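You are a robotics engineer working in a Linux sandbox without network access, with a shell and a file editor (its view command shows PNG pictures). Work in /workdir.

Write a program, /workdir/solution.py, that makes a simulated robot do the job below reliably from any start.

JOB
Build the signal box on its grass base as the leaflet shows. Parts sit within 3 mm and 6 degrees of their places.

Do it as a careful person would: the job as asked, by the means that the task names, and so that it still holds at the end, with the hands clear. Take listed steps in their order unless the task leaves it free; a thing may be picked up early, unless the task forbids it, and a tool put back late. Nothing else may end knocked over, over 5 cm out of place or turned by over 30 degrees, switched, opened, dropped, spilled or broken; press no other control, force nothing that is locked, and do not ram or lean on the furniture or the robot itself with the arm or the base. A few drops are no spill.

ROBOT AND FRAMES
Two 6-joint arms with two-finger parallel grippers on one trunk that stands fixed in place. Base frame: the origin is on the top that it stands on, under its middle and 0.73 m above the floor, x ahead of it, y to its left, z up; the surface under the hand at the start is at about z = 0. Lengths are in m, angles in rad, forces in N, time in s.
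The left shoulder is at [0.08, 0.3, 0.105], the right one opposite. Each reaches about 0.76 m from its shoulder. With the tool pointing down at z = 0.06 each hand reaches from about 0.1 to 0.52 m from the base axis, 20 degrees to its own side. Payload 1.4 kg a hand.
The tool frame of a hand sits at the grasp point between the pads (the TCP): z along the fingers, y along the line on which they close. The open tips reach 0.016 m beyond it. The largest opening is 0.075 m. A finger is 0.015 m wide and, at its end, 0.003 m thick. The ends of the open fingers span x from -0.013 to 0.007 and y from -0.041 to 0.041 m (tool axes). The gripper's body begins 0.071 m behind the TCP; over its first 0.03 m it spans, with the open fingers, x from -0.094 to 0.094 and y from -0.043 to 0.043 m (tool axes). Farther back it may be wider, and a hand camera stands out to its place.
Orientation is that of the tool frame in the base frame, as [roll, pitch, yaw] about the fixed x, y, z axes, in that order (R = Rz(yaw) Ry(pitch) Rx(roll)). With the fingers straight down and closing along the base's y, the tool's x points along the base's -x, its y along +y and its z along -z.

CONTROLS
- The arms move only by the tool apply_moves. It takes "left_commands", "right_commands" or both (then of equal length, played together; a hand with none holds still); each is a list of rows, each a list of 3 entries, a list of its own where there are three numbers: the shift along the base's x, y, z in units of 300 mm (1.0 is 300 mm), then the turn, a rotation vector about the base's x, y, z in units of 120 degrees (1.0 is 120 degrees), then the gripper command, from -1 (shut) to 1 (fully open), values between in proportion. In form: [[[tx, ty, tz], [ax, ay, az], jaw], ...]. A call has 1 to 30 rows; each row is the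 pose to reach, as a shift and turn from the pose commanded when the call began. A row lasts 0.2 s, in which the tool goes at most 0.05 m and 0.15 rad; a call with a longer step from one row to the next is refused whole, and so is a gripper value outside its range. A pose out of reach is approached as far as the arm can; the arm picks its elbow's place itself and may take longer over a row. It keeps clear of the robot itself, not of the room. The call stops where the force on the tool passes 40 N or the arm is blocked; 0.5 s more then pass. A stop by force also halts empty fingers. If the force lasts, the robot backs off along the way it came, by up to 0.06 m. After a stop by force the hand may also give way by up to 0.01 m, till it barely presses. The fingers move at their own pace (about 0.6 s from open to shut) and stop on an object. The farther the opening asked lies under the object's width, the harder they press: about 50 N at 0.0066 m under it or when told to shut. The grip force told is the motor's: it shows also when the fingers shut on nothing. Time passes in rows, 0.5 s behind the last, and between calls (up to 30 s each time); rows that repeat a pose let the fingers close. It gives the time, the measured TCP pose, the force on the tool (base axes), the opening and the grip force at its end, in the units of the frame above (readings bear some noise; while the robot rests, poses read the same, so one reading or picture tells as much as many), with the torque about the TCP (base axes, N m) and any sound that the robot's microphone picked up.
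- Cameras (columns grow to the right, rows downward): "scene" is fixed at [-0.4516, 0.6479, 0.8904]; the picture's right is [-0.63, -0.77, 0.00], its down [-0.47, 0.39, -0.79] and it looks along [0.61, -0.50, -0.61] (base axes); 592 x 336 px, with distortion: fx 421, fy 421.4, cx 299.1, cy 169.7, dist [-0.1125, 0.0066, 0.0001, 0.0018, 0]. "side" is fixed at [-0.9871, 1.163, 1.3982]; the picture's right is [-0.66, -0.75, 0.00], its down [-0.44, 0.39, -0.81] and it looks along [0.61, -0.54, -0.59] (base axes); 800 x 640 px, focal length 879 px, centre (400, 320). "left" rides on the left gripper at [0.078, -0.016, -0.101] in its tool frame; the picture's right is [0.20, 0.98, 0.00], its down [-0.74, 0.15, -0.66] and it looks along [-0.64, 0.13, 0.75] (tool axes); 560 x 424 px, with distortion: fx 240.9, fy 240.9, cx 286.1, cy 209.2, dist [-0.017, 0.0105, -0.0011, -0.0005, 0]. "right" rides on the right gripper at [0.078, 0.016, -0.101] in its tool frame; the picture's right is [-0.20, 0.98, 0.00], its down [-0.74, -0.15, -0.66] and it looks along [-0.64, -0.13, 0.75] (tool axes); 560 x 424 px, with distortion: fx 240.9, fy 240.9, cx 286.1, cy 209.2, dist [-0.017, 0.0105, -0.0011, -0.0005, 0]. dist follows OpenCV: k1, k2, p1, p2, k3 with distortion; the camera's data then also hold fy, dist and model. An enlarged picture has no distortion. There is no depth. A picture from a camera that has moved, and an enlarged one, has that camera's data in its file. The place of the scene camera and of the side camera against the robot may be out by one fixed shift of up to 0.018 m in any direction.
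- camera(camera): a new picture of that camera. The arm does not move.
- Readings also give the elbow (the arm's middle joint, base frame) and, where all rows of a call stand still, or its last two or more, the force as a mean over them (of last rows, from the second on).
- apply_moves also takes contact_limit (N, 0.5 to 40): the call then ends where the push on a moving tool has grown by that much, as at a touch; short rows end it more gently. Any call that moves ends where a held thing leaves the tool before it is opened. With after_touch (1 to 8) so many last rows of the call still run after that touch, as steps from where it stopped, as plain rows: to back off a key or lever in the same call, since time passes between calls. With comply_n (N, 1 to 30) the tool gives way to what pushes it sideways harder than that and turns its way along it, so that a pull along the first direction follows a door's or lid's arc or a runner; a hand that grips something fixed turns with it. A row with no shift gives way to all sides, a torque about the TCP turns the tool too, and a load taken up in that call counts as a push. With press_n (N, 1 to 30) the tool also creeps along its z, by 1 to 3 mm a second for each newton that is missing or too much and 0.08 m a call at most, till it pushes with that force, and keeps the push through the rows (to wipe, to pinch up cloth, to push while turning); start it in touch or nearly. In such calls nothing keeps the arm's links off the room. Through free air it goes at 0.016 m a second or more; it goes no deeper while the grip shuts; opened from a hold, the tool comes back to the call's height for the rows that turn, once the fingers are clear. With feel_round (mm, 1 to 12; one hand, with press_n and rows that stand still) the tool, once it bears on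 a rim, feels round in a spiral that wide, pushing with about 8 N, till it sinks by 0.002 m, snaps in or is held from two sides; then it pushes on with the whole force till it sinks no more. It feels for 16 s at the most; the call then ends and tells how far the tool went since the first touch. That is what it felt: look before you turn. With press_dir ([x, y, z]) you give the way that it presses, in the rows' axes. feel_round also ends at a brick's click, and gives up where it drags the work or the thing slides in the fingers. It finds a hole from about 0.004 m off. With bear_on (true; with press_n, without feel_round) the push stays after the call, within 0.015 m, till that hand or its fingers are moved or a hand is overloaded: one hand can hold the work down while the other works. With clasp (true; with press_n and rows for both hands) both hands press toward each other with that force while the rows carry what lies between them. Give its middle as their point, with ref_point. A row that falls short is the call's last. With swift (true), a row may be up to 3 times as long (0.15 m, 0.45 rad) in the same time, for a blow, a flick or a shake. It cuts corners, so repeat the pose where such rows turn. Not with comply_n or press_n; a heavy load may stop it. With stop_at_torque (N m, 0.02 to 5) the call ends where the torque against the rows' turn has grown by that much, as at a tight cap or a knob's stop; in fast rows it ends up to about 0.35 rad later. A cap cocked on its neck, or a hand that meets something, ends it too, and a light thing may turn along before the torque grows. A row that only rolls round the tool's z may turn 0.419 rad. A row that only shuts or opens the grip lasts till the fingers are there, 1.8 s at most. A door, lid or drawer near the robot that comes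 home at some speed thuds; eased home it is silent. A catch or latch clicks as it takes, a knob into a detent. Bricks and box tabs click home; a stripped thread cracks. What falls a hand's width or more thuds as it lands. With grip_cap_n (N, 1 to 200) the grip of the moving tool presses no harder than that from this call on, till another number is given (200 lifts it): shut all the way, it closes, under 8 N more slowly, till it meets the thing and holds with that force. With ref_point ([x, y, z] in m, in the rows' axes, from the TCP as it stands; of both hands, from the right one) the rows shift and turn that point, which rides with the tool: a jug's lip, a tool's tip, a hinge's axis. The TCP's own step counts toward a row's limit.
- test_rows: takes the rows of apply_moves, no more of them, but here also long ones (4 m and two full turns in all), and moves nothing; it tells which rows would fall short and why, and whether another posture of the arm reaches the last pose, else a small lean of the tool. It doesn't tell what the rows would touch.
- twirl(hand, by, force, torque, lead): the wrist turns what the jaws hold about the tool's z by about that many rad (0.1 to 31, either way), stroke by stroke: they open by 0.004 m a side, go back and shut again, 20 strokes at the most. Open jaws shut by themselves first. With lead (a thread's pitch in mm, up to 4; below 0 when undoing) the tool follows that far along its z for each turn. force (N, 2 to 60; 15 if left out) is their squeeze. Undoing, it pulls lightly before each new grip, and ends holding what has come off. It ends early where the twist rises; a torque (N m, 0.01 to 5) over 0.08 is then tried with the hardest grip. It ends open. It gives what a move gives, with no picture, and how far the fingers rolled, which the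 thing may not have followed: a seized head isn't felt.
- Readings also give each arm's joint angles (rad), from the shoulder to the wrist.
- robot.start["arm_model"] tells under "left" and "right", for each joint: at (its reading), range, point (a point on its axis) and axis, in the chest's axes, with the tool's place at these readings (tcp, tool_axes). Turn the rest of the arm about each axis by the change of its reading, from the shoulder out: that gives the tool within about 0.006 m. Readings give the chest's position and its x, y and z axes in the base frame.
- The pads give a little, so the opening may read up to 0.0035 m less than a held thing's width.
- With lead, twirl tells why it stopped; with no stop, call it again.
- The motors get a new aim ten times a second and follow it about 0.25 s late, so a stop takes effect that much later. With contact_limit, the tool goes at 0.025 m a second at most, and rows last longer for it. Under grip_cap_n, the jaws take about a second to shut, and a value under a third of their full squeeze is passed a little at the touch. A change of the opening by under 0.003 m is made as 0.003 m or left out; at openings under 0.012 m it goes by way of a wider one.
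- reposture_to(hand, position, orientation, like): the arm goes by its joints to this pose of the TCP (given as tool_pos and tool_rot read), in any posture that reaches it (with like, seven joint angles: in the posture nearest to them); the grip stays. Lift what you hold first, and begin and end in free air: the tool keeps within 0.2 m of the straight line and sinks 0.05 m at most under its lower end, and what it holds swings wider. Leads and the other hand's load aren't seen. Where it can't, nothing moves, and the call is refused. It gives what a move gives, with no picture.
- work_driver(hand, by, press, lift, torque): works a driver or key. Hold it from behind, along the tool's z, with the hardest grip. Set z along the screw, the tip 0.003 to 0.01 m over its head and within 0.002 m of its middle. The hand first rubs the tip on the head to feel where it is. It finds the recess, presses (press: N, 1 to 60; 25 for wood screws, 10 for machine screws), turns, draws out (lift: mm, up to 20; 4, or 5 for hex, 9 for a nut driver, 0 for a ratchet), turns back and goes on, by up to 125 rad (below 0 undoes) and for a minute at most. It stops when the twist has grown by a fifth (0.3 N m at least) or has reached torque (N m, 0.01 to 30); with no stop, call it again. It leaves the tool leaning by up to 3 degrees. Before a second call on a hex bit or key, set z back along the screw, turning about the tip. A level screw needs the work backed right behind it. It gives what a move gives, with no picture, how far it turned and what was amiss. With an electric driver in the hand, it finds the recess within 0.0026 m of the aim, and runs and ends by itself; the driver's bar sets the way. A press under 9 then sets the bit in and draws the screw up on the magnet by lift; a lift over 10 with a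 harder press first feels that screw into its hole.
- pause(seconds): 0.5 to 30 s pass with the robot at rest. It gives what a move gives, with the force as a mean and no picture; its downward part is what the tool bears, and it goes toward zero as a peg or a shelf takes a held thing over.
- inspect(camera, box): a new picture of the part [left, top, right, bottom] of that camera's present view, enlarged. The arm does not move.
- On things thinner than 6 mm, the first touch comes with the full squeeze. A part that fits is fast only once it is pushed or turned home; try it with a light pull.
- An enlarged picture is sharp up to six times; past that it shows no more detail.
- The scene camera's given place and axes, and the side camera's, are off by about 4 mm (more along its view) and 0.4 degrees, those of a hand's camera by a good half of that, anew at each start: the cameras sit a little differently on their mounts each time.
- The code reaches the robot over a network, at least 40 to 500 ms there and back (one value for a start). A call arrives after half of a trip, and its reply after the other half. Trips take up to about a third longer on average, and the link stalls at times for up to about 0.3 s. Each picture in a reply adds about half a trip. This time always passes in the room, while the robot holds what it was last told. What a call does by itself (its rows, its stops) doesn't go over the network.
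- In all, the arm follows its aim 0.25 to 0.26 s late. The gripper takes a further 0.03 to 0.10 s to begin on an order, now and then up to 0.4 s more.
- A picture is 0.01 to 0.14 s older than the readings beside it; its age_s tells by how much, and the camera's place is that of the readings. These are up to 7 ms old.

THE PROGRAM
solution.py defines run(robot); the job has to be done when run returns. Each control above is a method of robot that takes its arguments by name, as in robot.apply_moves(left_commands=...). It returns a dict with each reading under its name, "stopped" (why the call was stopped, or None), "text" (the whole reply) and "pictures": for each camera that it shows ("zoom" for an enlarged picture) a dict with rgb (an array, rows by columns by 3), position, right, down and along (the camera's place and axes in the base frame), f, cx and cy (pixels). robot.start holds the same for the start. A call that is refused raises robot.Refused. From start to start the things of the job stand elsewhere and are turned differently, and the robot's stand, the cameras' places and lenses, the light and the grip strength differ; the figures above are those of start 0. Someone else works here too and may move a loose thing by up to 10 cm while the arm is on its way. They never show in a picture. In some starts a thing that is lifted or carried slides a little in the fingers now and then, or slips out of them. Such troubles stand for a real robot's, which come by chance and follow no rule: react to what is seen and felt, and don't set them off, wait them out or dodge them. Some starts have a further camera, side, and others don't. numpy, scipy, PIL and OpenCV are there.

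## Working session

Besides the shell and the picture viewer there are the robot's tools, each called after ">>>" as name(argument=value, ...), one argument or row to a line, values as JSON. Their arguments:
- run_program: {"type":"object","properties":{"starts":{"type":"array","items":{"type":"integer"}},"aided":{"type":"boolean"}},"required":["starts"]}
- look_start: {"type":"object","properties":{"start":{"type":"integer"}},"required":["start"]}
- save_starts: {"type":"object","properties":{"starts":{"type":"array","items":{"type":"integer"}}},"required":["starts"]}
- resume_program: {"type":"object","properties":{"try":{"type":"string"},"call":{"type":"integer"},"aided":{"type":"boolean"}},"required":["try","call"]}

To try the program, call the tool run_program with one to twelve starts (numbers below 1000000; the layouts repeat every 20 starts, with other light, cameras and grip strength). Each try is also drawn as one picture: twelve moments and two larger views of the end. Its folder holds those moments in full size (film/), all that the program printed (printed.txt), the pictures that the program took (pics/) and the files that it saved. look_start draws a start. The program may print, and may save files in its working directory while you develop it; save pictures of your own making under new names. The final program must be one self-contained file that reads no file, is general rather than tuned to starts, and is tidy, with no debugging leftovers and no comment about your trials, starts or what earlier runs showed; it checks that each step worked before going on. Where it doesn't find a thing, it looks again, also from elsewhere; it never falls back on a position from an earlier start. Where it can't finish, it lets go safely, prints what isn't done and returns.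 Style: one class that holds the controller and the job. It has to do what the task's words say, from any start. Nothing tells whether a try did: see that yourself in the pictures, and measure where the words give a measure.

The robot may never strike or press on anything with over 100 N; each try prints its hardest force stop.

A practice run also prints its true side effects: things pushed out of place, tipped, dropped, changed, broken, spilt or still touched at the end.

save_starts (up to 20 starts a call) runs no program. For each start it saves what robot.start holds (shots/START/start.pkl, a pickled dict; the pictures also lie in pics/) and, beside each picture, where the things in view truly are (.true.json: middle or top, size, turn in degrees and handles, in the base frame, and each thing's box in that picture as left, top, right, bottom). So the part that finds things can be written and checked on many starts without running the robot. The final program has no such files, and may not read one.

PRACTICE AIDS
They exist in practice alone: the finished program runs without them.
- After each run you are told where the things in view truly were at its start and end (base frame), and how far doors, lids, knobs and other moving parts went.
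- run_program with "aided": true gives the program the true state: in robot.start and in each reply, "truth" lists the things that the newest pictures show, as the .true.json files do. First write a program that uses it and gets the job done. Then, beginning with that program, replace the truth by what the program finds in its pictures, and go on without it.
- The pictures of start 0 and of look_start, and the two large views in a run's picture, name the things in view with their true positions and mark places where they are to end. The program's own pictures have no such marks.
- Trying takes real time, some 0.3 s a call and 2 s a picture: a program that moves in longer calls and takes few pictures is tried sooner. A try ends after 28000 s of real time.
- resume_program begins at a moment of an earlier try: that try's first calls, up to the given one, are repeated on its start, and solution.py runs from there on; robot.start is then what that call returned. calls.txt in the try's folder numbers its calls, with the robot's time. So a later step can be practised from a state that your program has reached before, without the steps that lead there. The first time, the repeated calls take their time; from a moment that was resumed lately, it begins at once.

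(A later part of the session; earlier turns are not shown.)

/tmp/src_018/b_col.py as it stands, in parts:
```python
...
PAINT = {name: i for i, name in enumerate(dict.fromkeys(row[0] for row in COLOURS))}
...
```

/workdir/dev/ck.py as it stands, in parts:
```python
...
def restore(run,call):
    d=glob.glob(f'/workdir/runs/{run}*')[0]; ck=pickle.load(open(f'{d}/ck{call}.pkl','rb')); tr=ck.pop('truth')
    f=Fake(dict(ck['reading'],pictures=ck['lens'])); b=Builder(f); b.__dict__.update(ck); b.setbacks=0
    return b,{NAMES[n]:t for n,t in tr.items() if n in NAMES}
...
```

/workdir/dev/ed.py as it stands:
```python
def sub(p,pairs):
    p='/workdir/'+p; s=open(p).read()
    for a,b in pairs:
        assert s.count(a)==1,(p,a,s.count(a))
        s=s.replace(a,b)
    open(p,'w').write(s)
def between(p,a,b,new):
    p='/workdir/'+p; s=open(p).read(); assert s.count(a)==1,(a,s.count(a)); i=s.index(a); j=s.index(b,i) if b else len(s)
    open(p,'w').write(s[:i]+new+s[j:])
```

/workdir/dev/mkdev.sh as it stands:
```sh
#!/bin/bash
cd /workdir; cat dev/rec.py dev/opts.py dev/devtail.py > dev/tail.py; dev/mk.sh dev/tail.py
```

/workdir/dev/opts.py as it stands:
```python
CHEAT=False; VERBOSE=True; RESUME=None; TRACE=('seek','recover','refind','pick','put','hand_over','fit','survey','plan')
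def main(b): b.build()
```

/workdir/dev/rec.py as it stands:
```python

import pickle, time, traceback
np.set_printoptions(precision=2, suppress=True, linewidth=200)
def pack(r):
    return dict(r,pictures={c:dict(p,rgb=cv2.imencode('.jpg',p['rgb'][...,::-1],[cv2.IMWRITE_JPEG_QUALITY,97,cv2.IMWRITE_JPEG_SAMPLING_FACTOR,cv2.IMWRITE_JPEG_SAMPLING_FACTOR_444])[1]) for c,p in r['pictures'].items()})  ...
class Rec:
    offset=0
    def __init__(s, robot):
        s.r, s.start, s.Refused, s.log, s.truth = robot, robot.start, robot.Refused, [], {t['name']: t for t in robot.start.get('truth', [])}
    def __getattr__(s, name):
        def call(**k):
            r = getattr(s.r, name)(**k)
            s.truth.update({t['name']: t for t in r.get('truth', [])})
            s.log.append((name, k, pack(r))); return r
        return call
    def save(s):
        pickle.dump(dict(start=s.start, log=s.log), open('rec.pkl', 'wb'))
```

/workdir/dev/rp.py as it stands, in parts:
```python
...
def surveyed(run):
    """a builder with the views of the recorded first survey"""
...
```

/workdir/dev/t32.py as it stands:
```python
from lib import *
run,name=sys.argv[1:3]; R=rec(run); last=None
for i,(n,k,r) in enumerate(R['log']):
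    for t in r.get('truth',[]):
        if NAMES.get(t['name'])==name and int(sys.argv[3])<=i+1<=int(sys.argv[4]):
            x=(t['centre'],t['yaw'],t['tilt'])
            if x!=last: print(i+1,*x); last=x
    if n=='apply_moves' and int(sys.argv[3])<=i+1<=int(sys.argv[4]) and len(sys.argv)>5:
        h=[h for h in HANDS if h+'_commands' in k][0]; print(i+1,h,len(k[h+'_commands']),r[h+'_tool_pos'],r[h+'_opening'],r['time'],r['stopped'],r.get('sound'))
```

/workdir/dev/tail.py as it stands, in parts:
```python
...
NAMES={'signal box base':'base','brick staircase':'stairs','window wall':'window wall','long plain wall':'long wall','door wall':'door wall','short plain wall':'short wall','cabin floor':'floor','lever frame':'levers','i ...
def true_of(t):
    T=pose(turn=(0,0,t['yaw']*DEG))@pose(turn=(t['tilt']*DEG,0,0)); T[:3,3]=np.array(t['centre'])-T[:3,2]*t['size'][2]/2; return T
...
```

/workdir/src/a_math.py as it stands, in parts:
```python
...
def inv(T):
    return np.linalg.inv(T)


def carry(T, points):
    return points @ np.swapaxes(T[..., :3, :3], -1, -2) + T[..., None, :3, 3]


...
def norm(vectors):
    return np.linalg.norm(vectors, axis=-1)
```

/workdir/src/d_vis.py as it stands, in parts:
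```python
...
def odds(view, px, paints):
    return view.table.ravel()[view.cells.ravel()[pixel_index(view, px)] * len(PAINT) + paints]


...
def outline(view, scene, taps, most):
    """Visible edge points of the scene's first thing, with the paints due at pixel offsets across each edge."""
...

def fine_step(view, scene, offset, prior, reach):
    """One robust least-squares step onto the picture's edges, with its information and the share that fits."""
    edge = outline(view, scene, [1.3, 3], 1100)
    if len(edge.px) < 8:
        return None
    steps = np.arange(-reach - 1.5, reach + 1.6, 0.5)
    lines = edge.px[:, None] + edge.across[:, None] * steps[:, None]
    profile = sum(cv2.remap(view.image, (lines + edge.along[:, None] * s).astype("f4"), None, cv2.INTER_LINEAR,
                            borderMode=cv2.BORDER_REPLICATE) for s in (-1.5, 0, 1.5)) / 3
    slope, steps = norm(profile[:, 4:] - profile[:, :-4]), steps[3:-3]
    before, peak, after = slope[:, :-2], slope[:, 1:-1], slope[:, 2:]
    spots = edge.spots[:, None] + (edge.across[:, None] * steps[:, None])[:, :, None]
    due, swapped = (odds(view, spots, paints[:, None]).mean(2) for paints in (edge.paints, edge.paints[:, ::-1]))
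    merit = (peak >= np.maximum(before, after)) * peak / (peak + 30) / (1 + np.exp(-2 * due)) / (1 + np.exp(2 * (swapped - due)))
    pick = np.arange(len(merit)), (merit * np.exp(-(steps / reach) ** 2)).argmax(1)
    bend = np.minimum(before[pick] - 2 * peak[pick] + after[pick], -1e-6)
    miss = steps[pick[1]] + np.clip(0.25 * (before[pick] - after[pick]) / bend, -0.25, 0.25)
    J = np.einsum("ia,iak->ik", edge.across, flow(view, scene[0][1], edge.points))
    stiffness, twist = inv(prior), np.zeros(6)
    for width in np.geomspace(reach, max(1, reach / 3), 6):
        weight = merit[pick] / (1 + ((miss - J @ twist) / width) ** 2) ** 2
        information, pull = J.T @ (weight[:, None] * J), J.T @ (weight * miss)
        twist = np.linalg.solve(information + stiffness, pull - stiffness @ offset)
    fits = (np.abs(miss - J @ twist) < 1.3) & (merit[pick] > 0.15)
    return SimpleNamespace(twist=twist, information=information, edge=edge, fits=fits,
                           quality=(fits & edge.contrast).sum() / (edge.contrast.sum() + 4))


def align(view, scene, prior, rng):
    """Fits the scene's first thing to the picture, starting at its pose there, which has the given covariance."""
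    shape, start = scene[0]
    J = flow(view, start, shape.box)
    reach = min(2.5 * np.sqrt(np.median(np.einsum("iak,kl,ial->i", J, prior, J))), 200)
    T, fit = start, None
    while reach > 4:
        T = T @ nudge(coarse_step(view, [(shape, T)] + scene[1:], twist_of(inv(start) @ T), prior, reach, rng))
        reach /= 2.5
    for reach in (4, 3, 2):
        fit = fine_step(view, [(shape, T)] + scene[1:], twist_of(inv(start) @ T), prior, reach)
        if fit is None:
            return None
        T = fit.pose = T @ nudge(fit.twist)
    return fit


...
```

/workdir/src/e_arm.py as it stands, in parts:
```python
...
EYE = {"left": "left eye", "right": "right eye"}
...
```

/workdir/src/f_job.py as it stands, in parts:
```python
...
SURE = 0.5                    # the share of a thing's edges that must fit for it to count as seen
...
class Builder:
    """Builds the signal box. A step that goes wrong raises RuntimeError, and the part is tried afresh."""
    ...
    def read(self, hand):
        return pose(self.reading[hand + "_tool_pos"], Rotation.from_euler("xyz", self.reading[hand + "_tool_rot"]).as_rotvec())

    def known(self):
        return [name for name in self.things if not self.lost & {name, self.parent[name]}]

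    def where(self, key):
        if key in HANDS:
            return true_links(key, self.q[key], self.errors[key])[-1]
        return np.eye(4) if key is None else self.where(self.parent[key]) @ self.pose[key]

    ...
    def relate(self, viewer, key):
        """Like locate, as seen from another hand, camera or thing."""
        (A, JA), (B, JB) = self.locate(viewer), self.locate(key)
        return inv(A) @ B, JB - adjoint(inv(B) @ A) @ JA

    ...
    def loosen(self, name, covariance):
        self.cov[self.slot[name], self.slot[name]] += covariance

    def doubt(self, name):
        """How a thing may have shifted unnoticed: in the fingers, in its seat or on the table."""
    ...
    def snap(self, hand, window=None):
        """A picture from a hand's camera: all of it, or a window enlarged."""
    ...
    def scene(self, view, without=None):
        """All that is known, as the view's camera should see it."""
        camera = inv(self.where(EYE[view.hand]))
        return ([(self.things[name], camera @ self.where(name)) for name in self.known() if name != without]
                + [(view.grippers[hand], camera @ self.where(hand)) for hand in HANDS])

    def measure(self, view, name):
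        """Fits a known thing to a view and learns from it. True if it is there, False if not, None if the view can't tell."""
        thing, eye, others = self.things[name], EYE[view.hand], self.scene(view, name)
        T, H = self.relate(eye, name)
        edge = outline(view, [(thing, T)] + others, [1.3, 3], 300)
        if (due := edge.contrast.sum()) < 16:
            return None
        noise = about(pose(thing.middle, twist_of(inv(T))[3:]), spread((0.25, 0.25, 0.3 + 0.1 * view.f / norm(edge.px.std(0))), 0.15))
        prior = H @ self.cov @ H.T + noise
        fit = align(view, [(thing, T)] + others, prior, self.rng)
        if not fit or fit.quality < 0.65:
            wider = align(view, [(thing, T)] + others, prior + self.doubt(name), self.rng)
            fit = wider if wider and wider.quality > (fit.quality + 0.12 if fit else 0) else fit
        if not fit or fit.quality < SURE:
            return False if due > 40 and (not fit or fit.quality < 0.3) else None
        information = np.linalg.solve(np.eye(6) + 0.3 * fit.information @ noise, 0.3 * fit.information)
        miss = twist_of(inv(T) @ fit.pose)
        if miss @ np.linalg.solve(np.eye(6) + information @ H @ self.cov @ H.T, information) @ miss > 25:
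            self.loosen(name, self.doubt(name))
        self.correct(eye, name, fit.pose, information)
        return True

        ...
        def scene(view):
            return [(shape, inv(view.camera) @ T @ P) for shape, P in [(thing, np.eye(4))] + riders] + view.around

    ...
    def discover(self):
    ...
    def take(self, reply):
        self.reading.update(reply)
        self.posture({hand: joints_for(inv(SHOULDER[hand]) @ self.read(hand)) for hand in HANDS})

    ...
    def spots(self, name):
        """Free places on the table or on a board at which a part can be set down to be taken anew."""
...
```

```bash
cd /workdir/dev; cat > t72.py <<'EOF'
from ck import *
run,c0,c1,name=sys.argv[1],int(sys.argv[2]),int(sys.argv[3]),sys.argv[4]; b,tr=restore(run,c0); R=rec(run)
for i in range(c0,c1):
    n,k,r=R['log'][i]
    if n=='apply_moves': b.take(r); continue
    if n=='test_rows': continue
    h=k['camera']; b.robot.camera=b.robot.inspect=lambda **k:r
    v=b.snap(h,k.get('box'))
    if i+1<c1:
        for nm in filter(b.kit.__contains__,b.known()): b.measure(v,nm)
view=v; T=b.relate(EYE[h],name)[0]; scene=[(b.kit[name],T)]+b.scene(v,name); reach=4
edge = outline(view, scene, [1.3, 3], 1100)
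steps = np.arange(-reach - 1.5, reach + 1.6, 0.5)
lines = edge.px[:, None] + edge.across[:, None] * steps[:, None]
profile = sum(cv2.remap(view.image, (lines + edge.along[:, None] * s).astype("f4"), None, cv2.INTER_LINEAR, borderMode=cv2.BORDER_REPLICATE) for s in (-1.5, 0, 1.5)) / 3
slope, steps = norm(profile[:, 4:] - profile[:, :-4]), steps[3:-3]
peak=slope[:,1:-1]; spots = edge.spots[:, None] + (edge.across[:, None] * steps[:, None])[:, :, None]
due, swapped = (odds(view, spots, paints[:, None]).mean(2) for paints in (edge.paints, edge.paints[:, ::-1]))
j=peak.argmax(1); I=np.arange(len(j)); P=list(PAINT)
for key in sorted(set(map(lambda p:tuple(sorted(p[1:3])),edge.paints))):
    m=np.array([tuple(sorted(p[1:3]))==key for p in edge.paints])
    print([P[k] for k in key],m.sum(),'peak',np.percentile(peak[I,j][m],[25,50,75]).round(),'level',np.median(norm(profile[m].mean(1))).round(),'due',np.median(due[I,j][m]).round(2),'swap',np.median(swapped[I,j][m]).round(2),'step',np.median(np.abs(steps[j][m])))
for nm,px in (('top',(270,220)),('wood',(360,220)),('wood sh',(200,170))):
    c=v.image[px[1],px[0]]; r,g,bb=np.log(c+8); print(nm,c,r-g,g-bb,(r+g+bb)/3,{p:round(float(v.table[v.cells[px[1],px[0]],PAINT[p]]),2) for p in ('wood','barrel','black')})
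EOF
python3 t72.py 039_start227 187 714 butt 2>&1 | tail
```

```text
['wood', 'black'] 24 peak [ 9. 14. 21.] level 50.0 due -0.49 swap -0.53 step 2.5
['wood', 'barrel'] 90 peak [ 9. 14. 20.] level 77.0 due 0.66 swap -0.36 step 3.25
['black', 'black'] 1 peak [6. 6. 6.] level 68.0 due 0.41 swap -0.0 step 1.5
['black', 'barrel'] 77 peak [ 7. 11. 17.] level 46.0 due 0.1 swap -0.05 step 2.5
['barrel', 'barrel'] 28 peak [4. 5. 7.] level 72.0 due 1.26 swap 1.26 step 3.0
top [70.42 42.34 20.62] 0.44334674 0.5647042 3.878329 {'wood': -0.34, 'barrel': 1.61, 'black': -0.8}
wood [79.84 55.73 31.96] 0.32086468 0.46689534 4.106013 {'wood': 0.65, 'barrel': 0.62, 'black': -0.55}
wood sh [78.67 56.67 32.67] 0.29281473 0.46381617 4.1122804 {'wood': 0.62, 'barrel': -0.74, 'black': -0.28}
```

```bash
cd /workdir/dev; cat t19.py; echo ----; cat t65.py; echo ----; cat par.sh; echo ---; cat lib.py | head -30; cat fake.py; ls ../runs | wc -l; ls ../runs/*/rec.pkl | wc -l; df -h /workdir | tail -1
```

```text
from fake import *
def world(n):
    tr={}; leaf=None
    for f in glob.glob(f'/workdir/shots/{n}/pics/*.true.json'):
        j=json.load(open(f))
        for t in (j if isinstance(j,list) else j['things']):
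            if t['name'] in NAMES: tr[NAMES[t['name']]]=t
            if 'leaflet' in t['name']: leaf=t
    b=Builder(Fake(pickle.load(open(f'/workdir/shots/{n}/start.pkl','rb'))))
    for k,t in tr.items():
        if 'board' in k: b.assume({'wboard':'wall board','rboard':'roof board'}[k],true_of(t),0)
        else: b.assume(k,true_of(t),0)
    if leaf: b.assume('leaflet',at(*np.array(leaf['centre'][:2])*1000,0,leaf['yaw']+90)@at(-96),0)
    b.ground=0; b.front=BACK_WALL; b.sides=b.where("wall board")[1,3]+np.array(BENCH)
    return b
if __name__=='__main__':
  for n in map(int,sys.argv[1:]):
    b=world(n); out=[]; t0=time.time()
    for name in list(b.kit)[1:]:
        if name not in b.lost:
            try: p=b.plan(name); out.append('%s%s%.0f'%(p.hand[0],'H' if not hasattr(p,'spot') else '' if p.spot is None else 'S',p.cost))
            except RuntimeError as e: out.append('XX')
        else: out.append('?')
        b.assume(name,b.seats(name)[0],0)
    print('%2d'%n,' '.join('%5s'%o for o in out),'%.0fs'%(time.time()-t0),flush=True)
----
# replay of all puts: error of the held part against the base, old and new depth noise
from ck import *
import re
src=open('/workdir/src/f_job.py').read(); a=src.index('    def measure('); b_=src.index('    def observe(')
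import textwrap
G=Builder.measure.__globals__; new=Builder.measure
ns={}; exec(textwrap.dedent(src[a:b_]).replace('0.1 * view.f / norm(edge.px.std(0))','0.1 * norm(T[:3, 3]) / norm(thing.half)'),G,ns); old=ns['measure']
for run in sys.argv[1:]:
    R=rec(run); d=glob.glob(f'/workdir/runs/{run}*')[0]; cks=sorted(int(re.findall(r'ck(\d+)',f)[0]) for f in glob.glob(d+'/ck*.pkl')); L=[l.split() for l in open(d+'/log.txt')]; E={0:[],1:[]}
    for l in L:
        if l[1:3]!=['>','put']: continue
        M=int(l[0]); name=' '.join(l[3:]); rel=[int(x[0]) for x in L if x[1]=='rel' and int(x[0])>M][:2]
        if rel[-1]-M>16: continue
        for m,f in enumerate((old,new)):
            Builder.measure=f; b,tr=restore(run,M); b.loosen(name,.04*b.doubt(name))
            for i in range(M,rel[-1]):
                n,k,r=R['log'][i]
                for t in r.get('truth',[]):
                    if t['name'] in NAMES: tr[NAMES[t['name']]]=t
                if n=='apply_moves': b.take(r)
                elif n!='test_rows':
                    b.robot.camera=b.robot.inspect=lambda **k:r; v=b.snap(k['camera'],k.get('box'))
                    for x in filter(b.kit.__contains__,b.known()): b.measure(v,x)
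            E[m].append(((inv(b.where('base'))@b.where(name)@[0,0,tr[name]['size'][2]/2,1])-inv(true_of(tr['base']))@np.r_[tr[name]['centre'],1])[:3]*1000)
    print(run,len(E[0]),*[(np.sqrt((np.array(e)**2).mean(0)),np.abs(e).max(0)) for e in E.values()],flush=True)
----
#!/bin/bash
# par.sh script args... : splits the arguments over two processes
export OMP_NUM_THREADS=1; s=$1; shift; a=(); b=(); i=0
for x in "$@"; do if ((i++ % 2)); then b+=("$x"); else a+=("$x"); fi; done
python3 $s "${a[@]}" > /tmp/par_a 2>&1 & python3 $s "${b[@]}" > /tmp/par_b 2>&1; wait; cat /tmp/par_a /tmp/par_b | tail -${N:-40} | cut -c1-${W:-260}
---
import pickle,sys,os,json,time,glob
SRC=[f for f in ('a_math','b_col','b_geo','c_parts','d_vis','e_arm','f_job') if os.path.exists(f'/workdir/src/{f}.py')]
for f in SRC: exec(compile(open(f'/workdir/src/{f}.py').read(),f'/workdir/src/{f}.py','exec'))
np.set_printoptions(precision=2,suppress=True,linewidth=200)
def toolof(r,h):
    T=pose(r[h+'_tool_pos']); T[:3,:3]=Rotation.from_euler('xyz',r[h+'_tool_rot']).as_matrix(); return T
def sheet(ims,cols,name='a'):
    ims=list(ims); ims+=[np.zeros_like(ims[0])]*(-len(ims)%cols)
    cv2.imwrite(f'/workdir/pics/{name}.png',np.vstack([np.hstack(ims[i:i+cols]) for i in range(0,len(ims),cols)])[...,::-1])
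NAMES={'signal box base':'base','brick staircase':'stairs','window wall':'window wall','long plain wall':'long wall','door wall':'door wall','short plain wall':'short wall','cabin floor':'floor','lever frame':'levers','iron stove':'stove','glazed cabin':'cabin','slate roof':'roof','brick chimney':'chimney','water butt':'butt','signal box roof board':'rboard','signal box wall board':'wboard'}
def rec(run):
    R=pickle.load(open(glob.glob(f'/workdir/runs/{run}*/rec.pkl')[0],'rb'))
    for n,k,r in R['log']:
        for p in (r.get('pictures') or {}).values():
            if p['rgb'].ndim<3: p['rgb']=cv2.imdecode(p['rgb'],1)[...,::-1].copy()
    return R
def true_of(t):
    """middle, yaw, tilt -> pose (upright things only are exact)"""
    T=pose(turn=(0,0,t['yaw']*DEG))@pose(turn=(t['tilt']*DEG,0,0)); T[:3,3]=np.array(t['centre'])-T[:3,2]*t['size'][2]/2
    return T@at(yaw=90) if 'board' in t['name'] else T
def truths(R):
    tr={}
    for r in [R['start']]+[r for n,k,r in R['log']]:
        for t in r.get('truth',[]):
            if t['name'] in NAMES: tr[NAMES[t['name']]]=t
    return tr
def err(thing,T,t):
    """middle error mm, yaw error deg, tilt error"""
    d=(T[:3,3]+T[:3,2]*t['size'][2]/2-t['centre'])*1000; tilt=np.degrees(np.arccos(np.clip(T[2,2],-1,1)))
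    if t['tilt']>30: return np.r_[d,0,tilt-t['tilt']]
from lib import *
class Fake:
    """kinematic stand-in without pictures"""
    class Refused(Exception): pass
    def __init__(s,start): s.start=start; s.T={h:toolof(start,h) for h in HANDS}; s.n=0
    def apply_moves(s,**k):
        r={'stopped':None,'time':0}
        for h in HANDS:
            rows=k.get(h+'_commands')
            if rows:
                P=np.array([[0,0,0]]+[x[0] for x in rows])*.3; R=Rotation.from_rotvec(np.array([[0,0,0]]+[x[1] for x in rows])*120*DEG)
                assert norm(np.diff(P,axis=0)).max()<.05 and (R[1:]*R[:-1].inv()).magnitude().max()<.15
                s.T[h][:3,3]+=P[-1]; s.T[h][:3,:3]=R[-1].as_matrix()@s.T[h][:3,:3]; s.n+=len(rows); r[h+'_opening']=(rows[-1][2]+1)/2*.075
            r[h+'_tool_pos']=s.T[h][:3,3].copy(); r[h+'_tool_rot']=Rotation.from_matrix(s.T[h][:3,:3]).as_euler('xyz')
        return r
    def test_rows(s,**k): s.tests=getattr(s,'tests',0)+1; return {'text':''}
    def camera(s,camera):
        p=dict(s.start['pictures'][camera]); C=s.T[camera]@inv(toolof(s.start,camera))@frame(p['position'],p['right'],p['down'],p['along'])
        p.update(position=C[:3,3],right=C[:3,0],down=C[:3,1],along=C[:3,2]); print(camera,s.T[camera][:3,3],C[:3,3],s.n); return {'pictures':{camera:p}}
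if __name__=='__main__':
  for n in(0,1):
    t=time.time(); f=Fake(pickle.load(open(f'/workdir/shots/{n}/start.pkl','rb'))); b=Builder(f); print(time.time()-t); b.survey(); print(time.time()-t,f.T['left'][:3,3])
108
84
/dev/vda        252G   21G   61G  25% /
```

```bash
cd /workdir/dev; cat > t73.py <<'EOF'
# replay picks and puts with variants of fine_step
from ck import *
import re,collections
src=open('/workdir/src/d_vis.py').read(); a=src.index('def fine_step('); b_=src.index('def align('); G=Builder.measure.__globals__
V=['(peak + 30)']+['(peak + np.minimum(30, %s * norm(profile.mean(1)))[:, None])'%x for x in os.environ.get('V','0.2').split()]
C=[collections.defaultdict(lambda:[0,0,0]) for v in V]; E=[[] for v in V]
for run in sys.argv[1:]:
    R=rec(run); d=glob.glob(f'/workdir/runs/{run}*')[0]; L=[l.split() for l in open(d+'/log.txt')]; cks=sorted(int(re.findall(r'ck(\d+)',f)[0]) for f in glob.glob(d+'/ck*.pkl'))
    for l in L:
        if l[1:3] not in (['>','put'],['>','pick']): continue
        M=int(l[0]); name=' '.join(l[3:]); M0=max(c for c in cks if c<=M)
        if M0==0: continue
        if l[2]=='put':
            end=[int(x[0]) for x in L if x[1]=='rel' and int(x[0])>M][:2]
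        else: end=[int(x[0]) for x in L if x[1]=='reach' and int(x[0])>M][:1]
        if not end or end[-1]-M>16 or any(x[1]=='!!' and M<int(x[0])<end[-1]+3 for x in L): continue
        for m,v_ in enumerate(V):
            exec(src[a:b_].replace('(peak + 30)',v_),G); b,tr=restore(run,M0)
            if l[2]=='put': b.loosen(name,.04*b.doubt(name))
            for i in range(M0,end[-1]):
                n,k,r=R['log'][i]
                for t in r.get('truth',[]):
                    if t['name'] in NAMES: tr[NAMES[t['name']]]=t
                if n=='apply_moves': b.take(r)
                elif n!='test_rows':
                    b.robot.camera=b.robot.inspect=lambda **k:r; v=b.snap(k['camera'],k.get('box'))
                    for x in filter(b.kit.__contains__,b.known()): C[m][x][{True:0,None:1,False:2}[b.measure(v,x)]]+=1
            if l[2]=='put': E[m].append(((inv(b.where('base'))@b.where(name)@[0,0,tr[name]['size'][2]/2,1])-inv(true_of(tr['base']))@np.r_[tr[name]['centre'],1])[:3]*1000)
for m in range(len(V)):
    e=np.array(E[m]); print(m,len(e),np.sqrt((e**2).mean(0)),np.abs(e).max(0),' '.join('%s %d/%d'%(k[:4],c[0],c[2]) for k,c in sorted(C[m].items())))
EOF
time V="0.2 0.13" W=400 ./par.sh t73.py 039_start227 039_start228 039_start230 039_start236 038_start225 038_start223
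```

```text
0 42 [0.59 0.6  1.21] [1.42 1.32 2.43] base 240/0 butt 96/1 cabi 149/0 chim 120/0 door 93/1 floo 121/1 leve 103/7 long 94/4 roof 163/0 shor 95/0 stai 188/0 stov 88/0 wind 83/0
1 42 [0.59 0.61 1.22] [1.4  1.34 2.38] base 241/0 butt 111/0 cabi 153/0 chim 123/0 door 96/1 floo 123/1 leve 106/5 long 95/3 roof 163/0 shor 97/0 stai 188/0 stov 90/0 wind 86/0
2 42 [0.6  0.64 1.27] [1.41 1.34 2.82] base 241/0 butt 112/0 cabi 153/0 chim 127/0 door 95/1 floo 126/1 leve 109/5 long 96/3 roof 163/0 shor 97/0 stai 187/0 stov 88/0 wind 87/0./par.sh: line 5:  8720 Killed                     python3 $s "${b[@]}" > /tmp/par_b 2>&1

real	7m21.168s
user	8m52.298s
sys	0m6.629s
```

```bash
cd /workdir; awk '/> fit butt/,/> fit stairs/' runs/039_start236/log.txt | grep -v "search\|panel\|study" | cut -c1-150 | head -30; awk '/> fit butt/,/> fit stairs/' runs/039_start228/log.txt | grep -v "search\|panel\|study" | cut -c1-150 | head -70; cd dev; python3 t32.py 039_start236 butt 0 200 2>&1 | head -4; python3 t32.py 039_start231 floor 0 500 2>&1 | head -4
```

```text
0 > fit butt
0 > survey
59 > seek
59 > seek
59 > seek
79 ends butt [0.117, 0.11]
93 ends cabin [0.797, 0.524]
108 ends roof [0.924, 0.865]
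108 > plan butt
108 plan butt right cost 3.7 seat [0. 5. 28.] dir [0. -0.71 -0.71] w 0.0194 1.0s
108 > pick butt
111 obs r zoom butt(MISS)
111 !! the butt is not where it was
111 > recover
112 > refind butt
125 > seek
142 ends butt [0.663, 0.444]
142 > plan butt
142 plan butt right cost 0.3 seat [1. -1. 24.] dir [0. 0. -1.] w 0.0194 0.2s
142 > pick butt
147 settle 1 0.9
149 reach z 33.8 [-0. -0.3 -0.7] F [-0.2 0.3 -0.5] op 33.1
150 reach z 28.8 [-0.5 -0.6 0.2] F [0.7 0.8 0.8] op 33.1
152 > plan butt
152 plan butt right cost 0.2 seat [1. -1. 24.] dir [0. -0. -1.] w 0.0194 0.0s
152 > put butt
159 rel Pbo Pbo [3.3 1.1 68.2] [0.1 -0.9 -0.1] err [-0.5 0. 1.2] tilt 0
160 settle 1 0.6
162 rel Pbo bo [0.4 0.1 10.7] [-0.2 -0.2 -0.2] err [-0.3 -0.1 0.7] tilt 0
163 reach z 39.2 [0.2 -0.8 4.] F [0.8 0.7 3.7] op 18.3 stopped in row 10 (right hand): the forc
0 > fit butt
0 > survey
56 > seek
56 > seek
56 > seek
82 ends cabin [0.871, 0.56]
96 ends roof [0.913, 0.856]
96 > plan butt
96 plan butt right cost 0.3 seat [-1. 1. 24.] dir [0. 0. -1.] w 0.0194 1.7s
96 > pick butt
102 settle 2 1.2
104 reach z 34.2 [-0.8 0.2 -0.5] F [0.4 -0.2 0.7] op 33.0
105 reach z 29.2 [-0.3 0.2 -0.2] F [-0.4 0.3 0.7] op 33.0
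107 > plan butt
107 plan butt right cost 0.4 seat [-1. 1. 24.] dir [-0.01 0. -1.] w 0.0194 0.1s
107 > put butt
114 rel Pbo Pbo [-0.1 2.3 70.5] [0.8 1. -0.4] err [0.8 -1.5 2.5] tilt 1
116 settle 2 0.9
118 obs r zoom base butt(MISS)
118 rel bo bo [-0.2 0.8 8.4] [0. -0.2 -0.] err [2. -1.8 2.4] tilt 1
120 settle 2 0.6
121 reach z 37.9 [0.1 -1. 6.2] F [-0.9 -1.5 -0.4] op 18.4 stopped in row 8 (right hand): the force
122 FEEL [1.27 0.34 -0.44] None time: 326.2 left_tool_pos: [0.3211, 0.0603, 0.1555] left_tool_rot: [2.845, -0.899, -1.726] left_ft_force: [0.5, -0.4, 
123 reach z 37.9 [0.8 -1.1 6.2] F [-0.6 -1.8 0.4] op 18.4 stopped in row 4 (right hand): the force
125 obs r zoom base butt(MISS)
125 rel bo bo [-1. 1.4 3.] [1. -0.5 -0.4] err [1.5 -1.8 3.] tilt 1
126 settle 1 0.8
128 obs r zoom base butt(MISS)
128 rel bo bo [-0.4 0.8 9.3] [0.4 -0.2 -0.1] err [0.7 -1.5 2.3] tilt 1
129 settle 1 0.2
130 reach z 38.0 [0.3 -1.3 5.9] F [0.3 1.7 3.8] op 18.4 stopped in row 8 (right hand): the force
131 FEEL [1.67 -0.07 -0.16] None time: 354.1 left_tool_pos: [0.3211, 0.0603, 0.1555] left_tool_rot: [2.845, -0.899, -1.726] left_ft_force: [-0.5, 0.3,
132 reach z 38.0 [1. -1.5 5.9] F [-1.6 0.3 2.1] op 18.4 stopped in row 4 (right hand): the force
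134 obs r zoom base butt(MISS)
134 rel bo bo [-1.5 1.4 2.6] [0.6 -0.1 -0.4] err [1.1 -2.3 2.6] tilt 0
135 settle 1 0.7
137 obs r zoom base butt(MISS)
137 rel bo bo [-0.8 -0.2 10.1] [0.5 -0.2 -0.2] err [0.6 -1.8 2.1] tilt 0
140 settle 3 0.4
141 reach z 38.0 [0.4 -0.9 5.8] F [0. -0.8 0.3] op 18.4 stopped in row 8 (right hand): the force
142 FEEL [1.25 0.22 -0.36] None time: 388.2 left_tool_pos: [0.3211, 0.0602, 0.1555] left_tool_rot: [2.845, -0.899, -1.726] left_ft_force: [0.1, -0.7, 
143 reach z 38.0 [0.8 -0.9 5.9] F [-0.2 0.6 3.] op 18.4 stopped in row 3 (right hand): the force
145 obs r zoom base butt(MISS)
145 rel bo bo [-1.3 1.1 2.7] [1.1 -0.2 -0.6] err [0.8 -2. 2.7] tilt 0
146 settle 1 0.8
148 obs r zoom base butt(MISS)
148 rel bo bo [-0.1 1. 9.7] [0.2 -0.2 -0.3] err [-0.3 -2.3 2.7] tilt 1
149 settle 1 0.5
150 reach z 38.0 [-0.1 -0.7 5.7] F [0.3 -1.4 0.1] op 18.4 stopped in row 8 (right hand): the force
151 FEEL [1.71 0.84 -0.07] None time: 416.3 left_tool_pos: [0.3211, 0.0603, 0.1555] left_tool_rot: [2.843, -0.899, -1.726] left_ft_force: [0.5, 0.5, -
152 reach z 38.0 [1. -0.7 6.1] F [-0.8 -1.6 -0.3] op 18.4 stopped in row 3 (right hand): the force
154 obs r zoom base butt(MISS)
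154 rel bo bo [-1.5 1. 2.8] [1.5 0. 0.] err [0.9 -1.7 2.8] tilt 1
155 settle 1 0.6
157 obs r zoom base butt(MISS)
157 rel bo bo [-0.4 0.7 8.2] [0.4 -0. 0.2] err [-0.2 -1.9 2.2] tilt 0
159 settle 2 0.5
160 reach z 38.1 [-0.2 -0.6 5.9] F [-0.4 -0.1 2.6] op 18.4 stopped in row 8 (right hand): the force
161 FEEL [1.57 0.44 -0.83] None time: 447.1 left_tool_pos: [0.3211, 0.0602, 0.1555] left_tool_rot: [2.843, -0.899, -1.726] left_ft_force: [-0.4, -0.3,
162 reach z 38.1 [1. -0.7 5.5] F [-0.7 -1.2 0.7] op 18.4 stopped in row 3 (right hand): the force
164 obs r zoom base butt(MISS)
164 rel bo bo [-1.2 0.9 2.6] [1.1 0.1 -0.7] err [0.6 -1.8 2.6] tilt 0
165 settle 1 0.8
167 obs r zoom base butt(MISS)
167 rel bo bo [-0.3 1.3 10.] [0.3 0.1 -0.5] err [-0.1 -2.5 2.] tilt 0
169 settle 2 0.7
170 reach z 38.1 [-0.3 -0.6 5.6] F [-0.3 -1.5 -1.2] op 18.4 stopped in row 8 (right hand): the force
171 FEEL [1.85 -0.09 -0.48] None time: 478.5 left_tool_pos: [0.3211, 0.0602, 0.1555] left_tool_rot: [2.843, -0.899, -1.726] left_ft_force: [-0.6, -0.2
172 reach z 38.1 [1. -1.1 5.7] F [0. -2.2 -0.6] op 18.4 stopped in row 3 (right hand): the force
174 obs r zoom base butt(MISS)
1 [0.128, -0.466, 0.013] -84.0 0
151 [0.127, -0.465, 0.013] -84.0 0
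152 [0.128, -0.466, 0.052] -84.0 0
153 [0.276, -0.075, 0.097] -130.0 0
1 [0.262, 0.377, 0.025] -87.0 0
326 [0.337, 0.379, 0.025] -91.0 0
352 [0.339, 0.379, 0.025] -91.0 0
353 [0.339, 0.379, 0.061] -91.0 0
```

```bash
cd /workdir; python3 - <<'EOF'
import sys; sys.path.insert(0,'dev')
from ed import *
sub('src/d_vis.py',[("    merit = (peak >= np.maximum(before, after)) * peak / (peak + 30) / (1 + np.exp(-2 * due)) / (1 + np.exp(2 * (swapped - due)))",
"    strength = (peak >= np.maximum(before, after)) * peak / (peak + np.clip(0.2 * norm(profile.mean(1)), 8, 30)[:, None])\n    merit = strength / (1 + np.exp(-2 * due)) / (1 + np.exp(2 * (swapped - due)))")])
EOF
cd dev; python3 rm.py 039_start228 107 125 117 118 2>&1 | grep -v "^    \(base\|long\|chim\|roof\|floor\|stairs\|window\|stove\|lev\|cabin\|door\|short\)" | cut -c1-150 | tail -30
```

```text
110 right None q [ 1.31  0.24  1.37  1.5   0.   -0.46]
    butt True ['0.56/69', '0.51/68'] step [-0.3  0.2  0. ] [ 0.2  0.2 -0. ]  held err [ 1.6 -2.3  3.2]
111 right [0, 0, 396, 300] q [ 1.31  0.24  1.37  1.5   0.   -0.46]
    butt True ['0.66/99'] step [-0.   0.1  0.1] [0.2 0.1 0. ]  held err [ 1.4 -2.4  3.3]
113 left [287, 35, 469, 172] q [-0.29  0.4   1.4   1.66 -0.89 -1.4 ]
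    butt True ['0.94/99'] step [ 0.2 -0.8 -1. ] [-0.2  0.4 -0.1]  held err [ 0.1 -1.3  2.4]
114 right [154, 73, 420, 275] q [ 1.31  0.24  1.37  1.5   0.   -0.46]
    butt True ['0.78/110'] step [-0.   0.   0.1] [-0.   0.   0.1]  held err [ 0.8 -1.5  2.5]
117 left [293, 73, 420, 169] q [-0.29  0.41  1.4   1.66 -0.9  -1.4 ]
    butt None ['0.38/48', '0.42/48'] step [ 0. -0.  0.] [-0. -0. -0.]  held err [ 2.3 -1.4  2.5]
118 right [171, 97, 404, 274] q [ 1.3   0.27  1.58  1.25  0.02 -0.48]
    butt None ['0.36/111', '0.33/111'] step [0. 0. 0.] [-0.  0.  0.]  held err [ 2.  -1.7  2.4]
124 left [293, 75, 417, 169] q [-0.29  0.41  1.39  1.66 -0.9  -1.4 ]
    butt None ['0.44/37', '0.35/30'] step [0. 0. 0.] [0. 0. 0.]  held err [ 1.4 -1.4  3.1]
125 right [173, 101, 401, 274] q [ 1.29  0.29  1.57  1.25  0.03 -0.48]
    butt False ['0.24/112', '0.22/115'] step [-0.  0.  0.] [ 0.  0. -0.]  held err [ 1.5 -1.7  2.9]
```

View /workdir/pics/a.png

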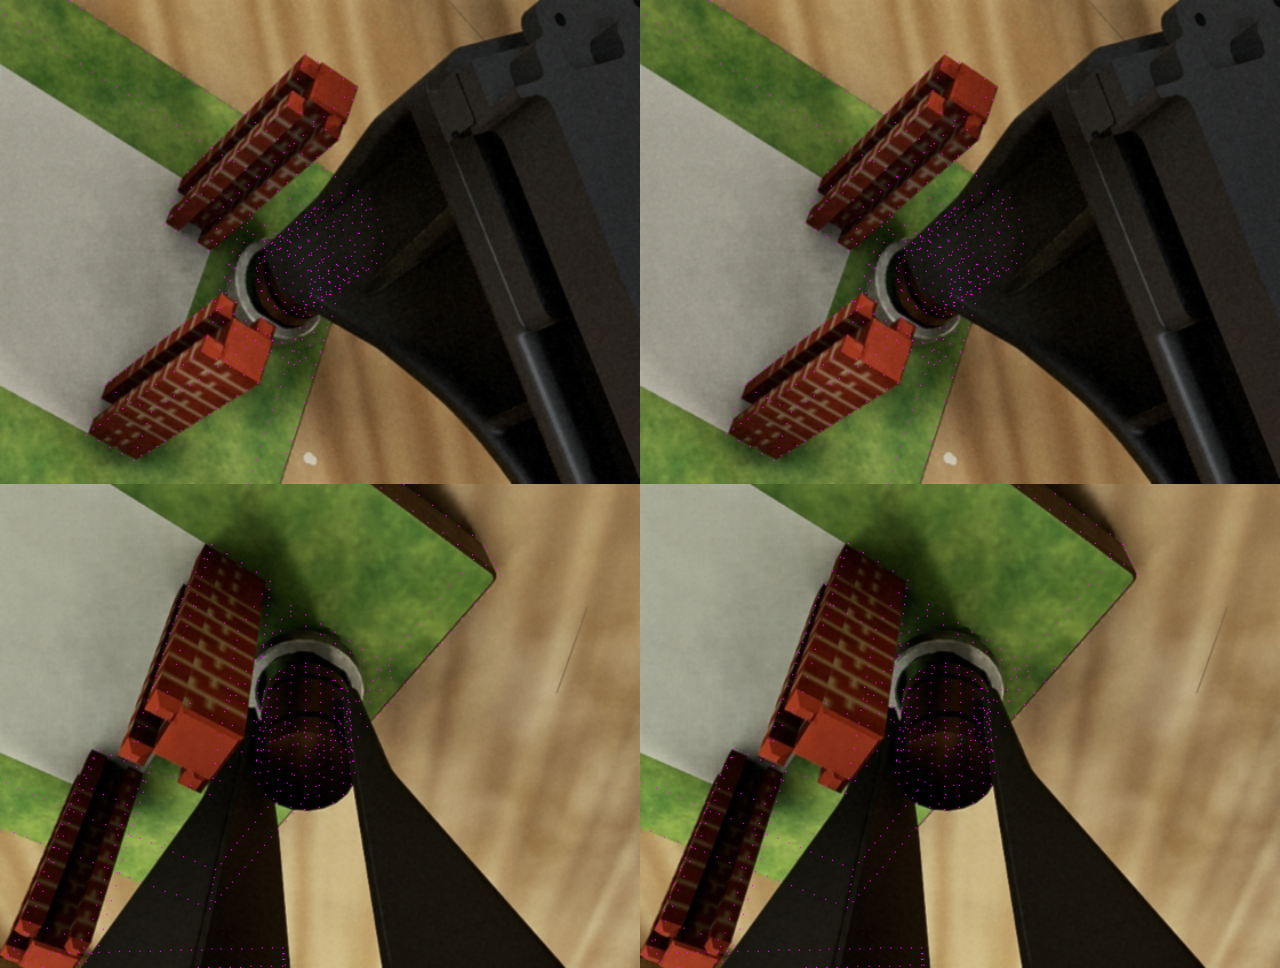

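```bash
cd /workdir/dev; grep -l "discover" t*.py; cat $(grep -l "discover" t*.py | tail -1)
```

```text
t34.py
t51.py
t57.py
from rp import *
for run in sys.argv[1:]:
    b,tr=surveyed(run); b.seek=lambda *a: None; b.tell_ends=lambda *a: None
    b.discover(); out=[]
    for name in ('cabin','roof','floor','base'):
        b.lost.add(name); b.uncover(); T=b.where(name); H=b.kit[name].half_turns[2]
        if abs(err(b.kit[name],T,tr[name])[3])>90: T=T@H
        v=np.concatenate([paintwork(view,b.kit[name],T,T@H) for view in b.views]+[np.zeros(50)])
        out.append('%s %.2f %.1f/%d'%(name,b.likeness(name,T,b.views,6,.5)[0]-b.likeness(name,T@H,b.views,6,.5)[0],v.mean(),len(v)-50)); b.lost.discard(name)
    b.lost.add('butt'); b.uncover(); tried=[]
    for i in range(4): tried.append(b.blind_spot(tried))
    print(run,*out,np.array(tried)[:,:2].round(2).tolist(),tr.get('butt',{}).get('centre'),flush=True)
```

```bash
cd /workdir/dev; sed -n '/def surveyed/,/^def /p' rp.py | head -30; cat > t74.py <<'EOF'
from rp import *
src=open('/workdir/src/d_vis.py').read(); a=src.index('def fine_step('); b_=src.index('def align('); G=Builder.measure.__globals__
S=Builder.search
for run in sys.argv[1:]:
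  for v in ('30 + 0 *','0.2 *'):
    exec(src[a:b_].replace('0.2 * norm(prof',v+' norm(prof'),G)
    b,tr=surveyed(run); b.seek=lambda *a: None; b.tell_ends=lambda *a: None; res={}
    def search(name,views,fallen):
        l,T=S(b,name,views,fallen); t=tr.get(name); 
        res[name]='%s %.2f%s'%(name[:3],l,'' if T is None or t is None else '' if norm(carry(T,b.kit[name].middle[None])[0]-t['centre'])<.03 and abs(np.degrees(np.arccos(np.clip(T[2,2],-1,1)))-t['tilt'])<30 else '!'); return l,T
    b.search=search; b.discover(); print(run,*res.values(),flush=True); del b
EOF
time python3 t74.py 039_start227 039_start236 039_start228 038_start225 038_start223 2>&1 | tail -12
```

```text
def surveyed(run):
    """a builder with the views of the recorded first survey"""
    r=Replay(run); b=Builder(r); log=r.R['log']; n0=0
    first=int([l for l in open(glob.glob(f'/workdir/runs/{run}*/log.txt')[0]) if 'search' in l][0].split()[0])
    while r.i<first:
        n,k,rep=log[r.i]
        if n=='apply_moves': r.i+=1; b.take(rep)
        else: b.views.append(b.snap(k['camera'],k.get('box')))
    tr={}
    for rep in [r.start]+[x[2] for x in log[:first]]:
        for t in rep.get('truth',[]):
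            if t['name'] in NAMES: tr[NAMES[t['name']]]=t
    return b,tr
def draw(b,view,scene=None,scale=1):
Still running in the background as job /tmp/bash_jobs.1000/ddec836e1ff7 (pid 8816).
```

```bash
cat /tmp/bash_jobs.1000/ddec836e1ff7/stdout | tail -14; ps aux --sort=-%cpu | head -3 | cut -c1-150
```

```text
def surveyed(run):
    """a builder with the views of the recorded first survey"""
    r=Replay(run); b=Builder(r); log=r.R['log']; n0=0
    first=int([l for l in open(glob.glob(f'/workdir/runs/{run}*/log.txt')[0]) if 'search' in l][0].split()[0])
    while r.i<first:
        n,k,rep=log[r.i]
        if n=='apply_moves': r.i+=1; b.take(rep)
        else: b.views.append(b.snap(k['camera'],k.get('box')))
    tr={}
    for rep in [r.start]+[x[2] for x in log[:first]]:
        for t in rep.get('truth',[]):
            if t['name'] in NAMES: tr[NAMES[t['name']]]=t
    return b,tr
def draw(b,view,scene=None,scale=1):
USER       PID %CPU %MEM    VSZ   RSS TTY      STAT START   TIME COMMAND
root        51  0.9  0.0      0     0 ?        S    Dec26   6:54 [kswapd0]
```

```bash
tail -10 /tmp/bash_jobs.1000/ddec836e1ff7/stdout
```

```text
039_start227 bas 0.88 roo 0.85 cab 0.70 flo 0.77 win 0.87 lon 0.87 sta 0.63 doo 0.75 sho 0.82 lev 0.66 chi 0.74 but 0.41! sto 0.75
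039_start227 bas 0.89 roo 0.86 cab 0.72 flo 0.74 win 0.87 lon 0.87 sta 0.67 doo 0.76 sho 0.84 lev 0.73 chi 0.76 but 0.40 sto 0.80
039_start236 bas 0.90 roo 0.93 cab 0.81 flo 0.79 win 0.83 lon 0.85 sta 0.92 doo 0.65 sho 0.84 lev 0.79 chi 0.50 but 0.64 sto 0.92
039_start236 bas 0.93 roo 0.93 cab 0.81 flo 0.77 win 0.84 lon 0.85 sta 0.93 doo 0.66 sho 0.85 lev 0.82 chi 0.75 but 0.69 sto 0.94
039_start228 bas 0.91 roo 0.93 cab 0.82 flo 0.79 win 0.89 lon 0.89 sta 0.94 doo 0.78 sho 0.81 lev 0.81 chi 0.80 but 0.12! sto 0.82
039_start228 bas 0.92 roo 0.94 cab 0.83 flo 0.81 win 0.89 lon 0.89 sta 0.95 doo 0.80 sho 0.82 lev 0.83 chi 0.79 but 0.11! sto 0.87
038_start225 bas 0.89 roo 0.92 cab 0.77 flo 0.79 win 0.87 lon 0.87 sta 0.91 doo 0.76 sho 0.85 lev 0.77 chi 0.47 but 0.12! sto 0.84
038_start225 bas 0.91 roo 0.92 cab 0.77 flo 0.78 win 0.87 lon 0.86 sta 0.91 doo 0.76 sho 0.87 lev 0.79 chi 0.39 but 0.21! sto 0.89
038_start223 bas 0.93 roo 0.93 cab 0.77 flo 0.78 win 0.87 lon 0.80 sta 0.88 doo 0.76 sho 0.84 lev 0.79 chi 0.79 but 0.66 sto 0.83
038_start223 bas 0.94 roo 0.93 cab 0.78 flo 0.80 win 0.87 lon 0.79 sta 0.88 doo 0.77 sho 0.85 lev 0.82 chi 0.80 but 0.78 sto 0.83
```

```bash
cd /workdir; python3 - <<'EOF'
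import sys; sys.path.insert(0,'dev')
from ed import *
sub('src/f_job.py',[("""        if not fit or fit.quality < 0.65:
            wider = align(view, [(thing, T)] + others, prior + self.doubt(name), self.rng)
            fit = wider if wider and wider.quality > (fit.quality + 0.12 if fit else 0) else fit
        if not fit or fit.quality < SURE:
            return False if due > 40 and (not fit or fit.quality < 0.3) else None
""","""        quality = fit.quality if fit else 0
        wider = quality < 0.65 and align(view, [(thing, T)] + others, prior + self.doubt(name), self.rng)
        if wider and wider.quality > max(quality + 0.12, 0.55):
            fit = wider
        elif quality < SURE:
            return False if due > 40 and quality < 0.27 else None
""")])
EOF
dev/mkdev.sh
```

```text
1914 solution.py
```

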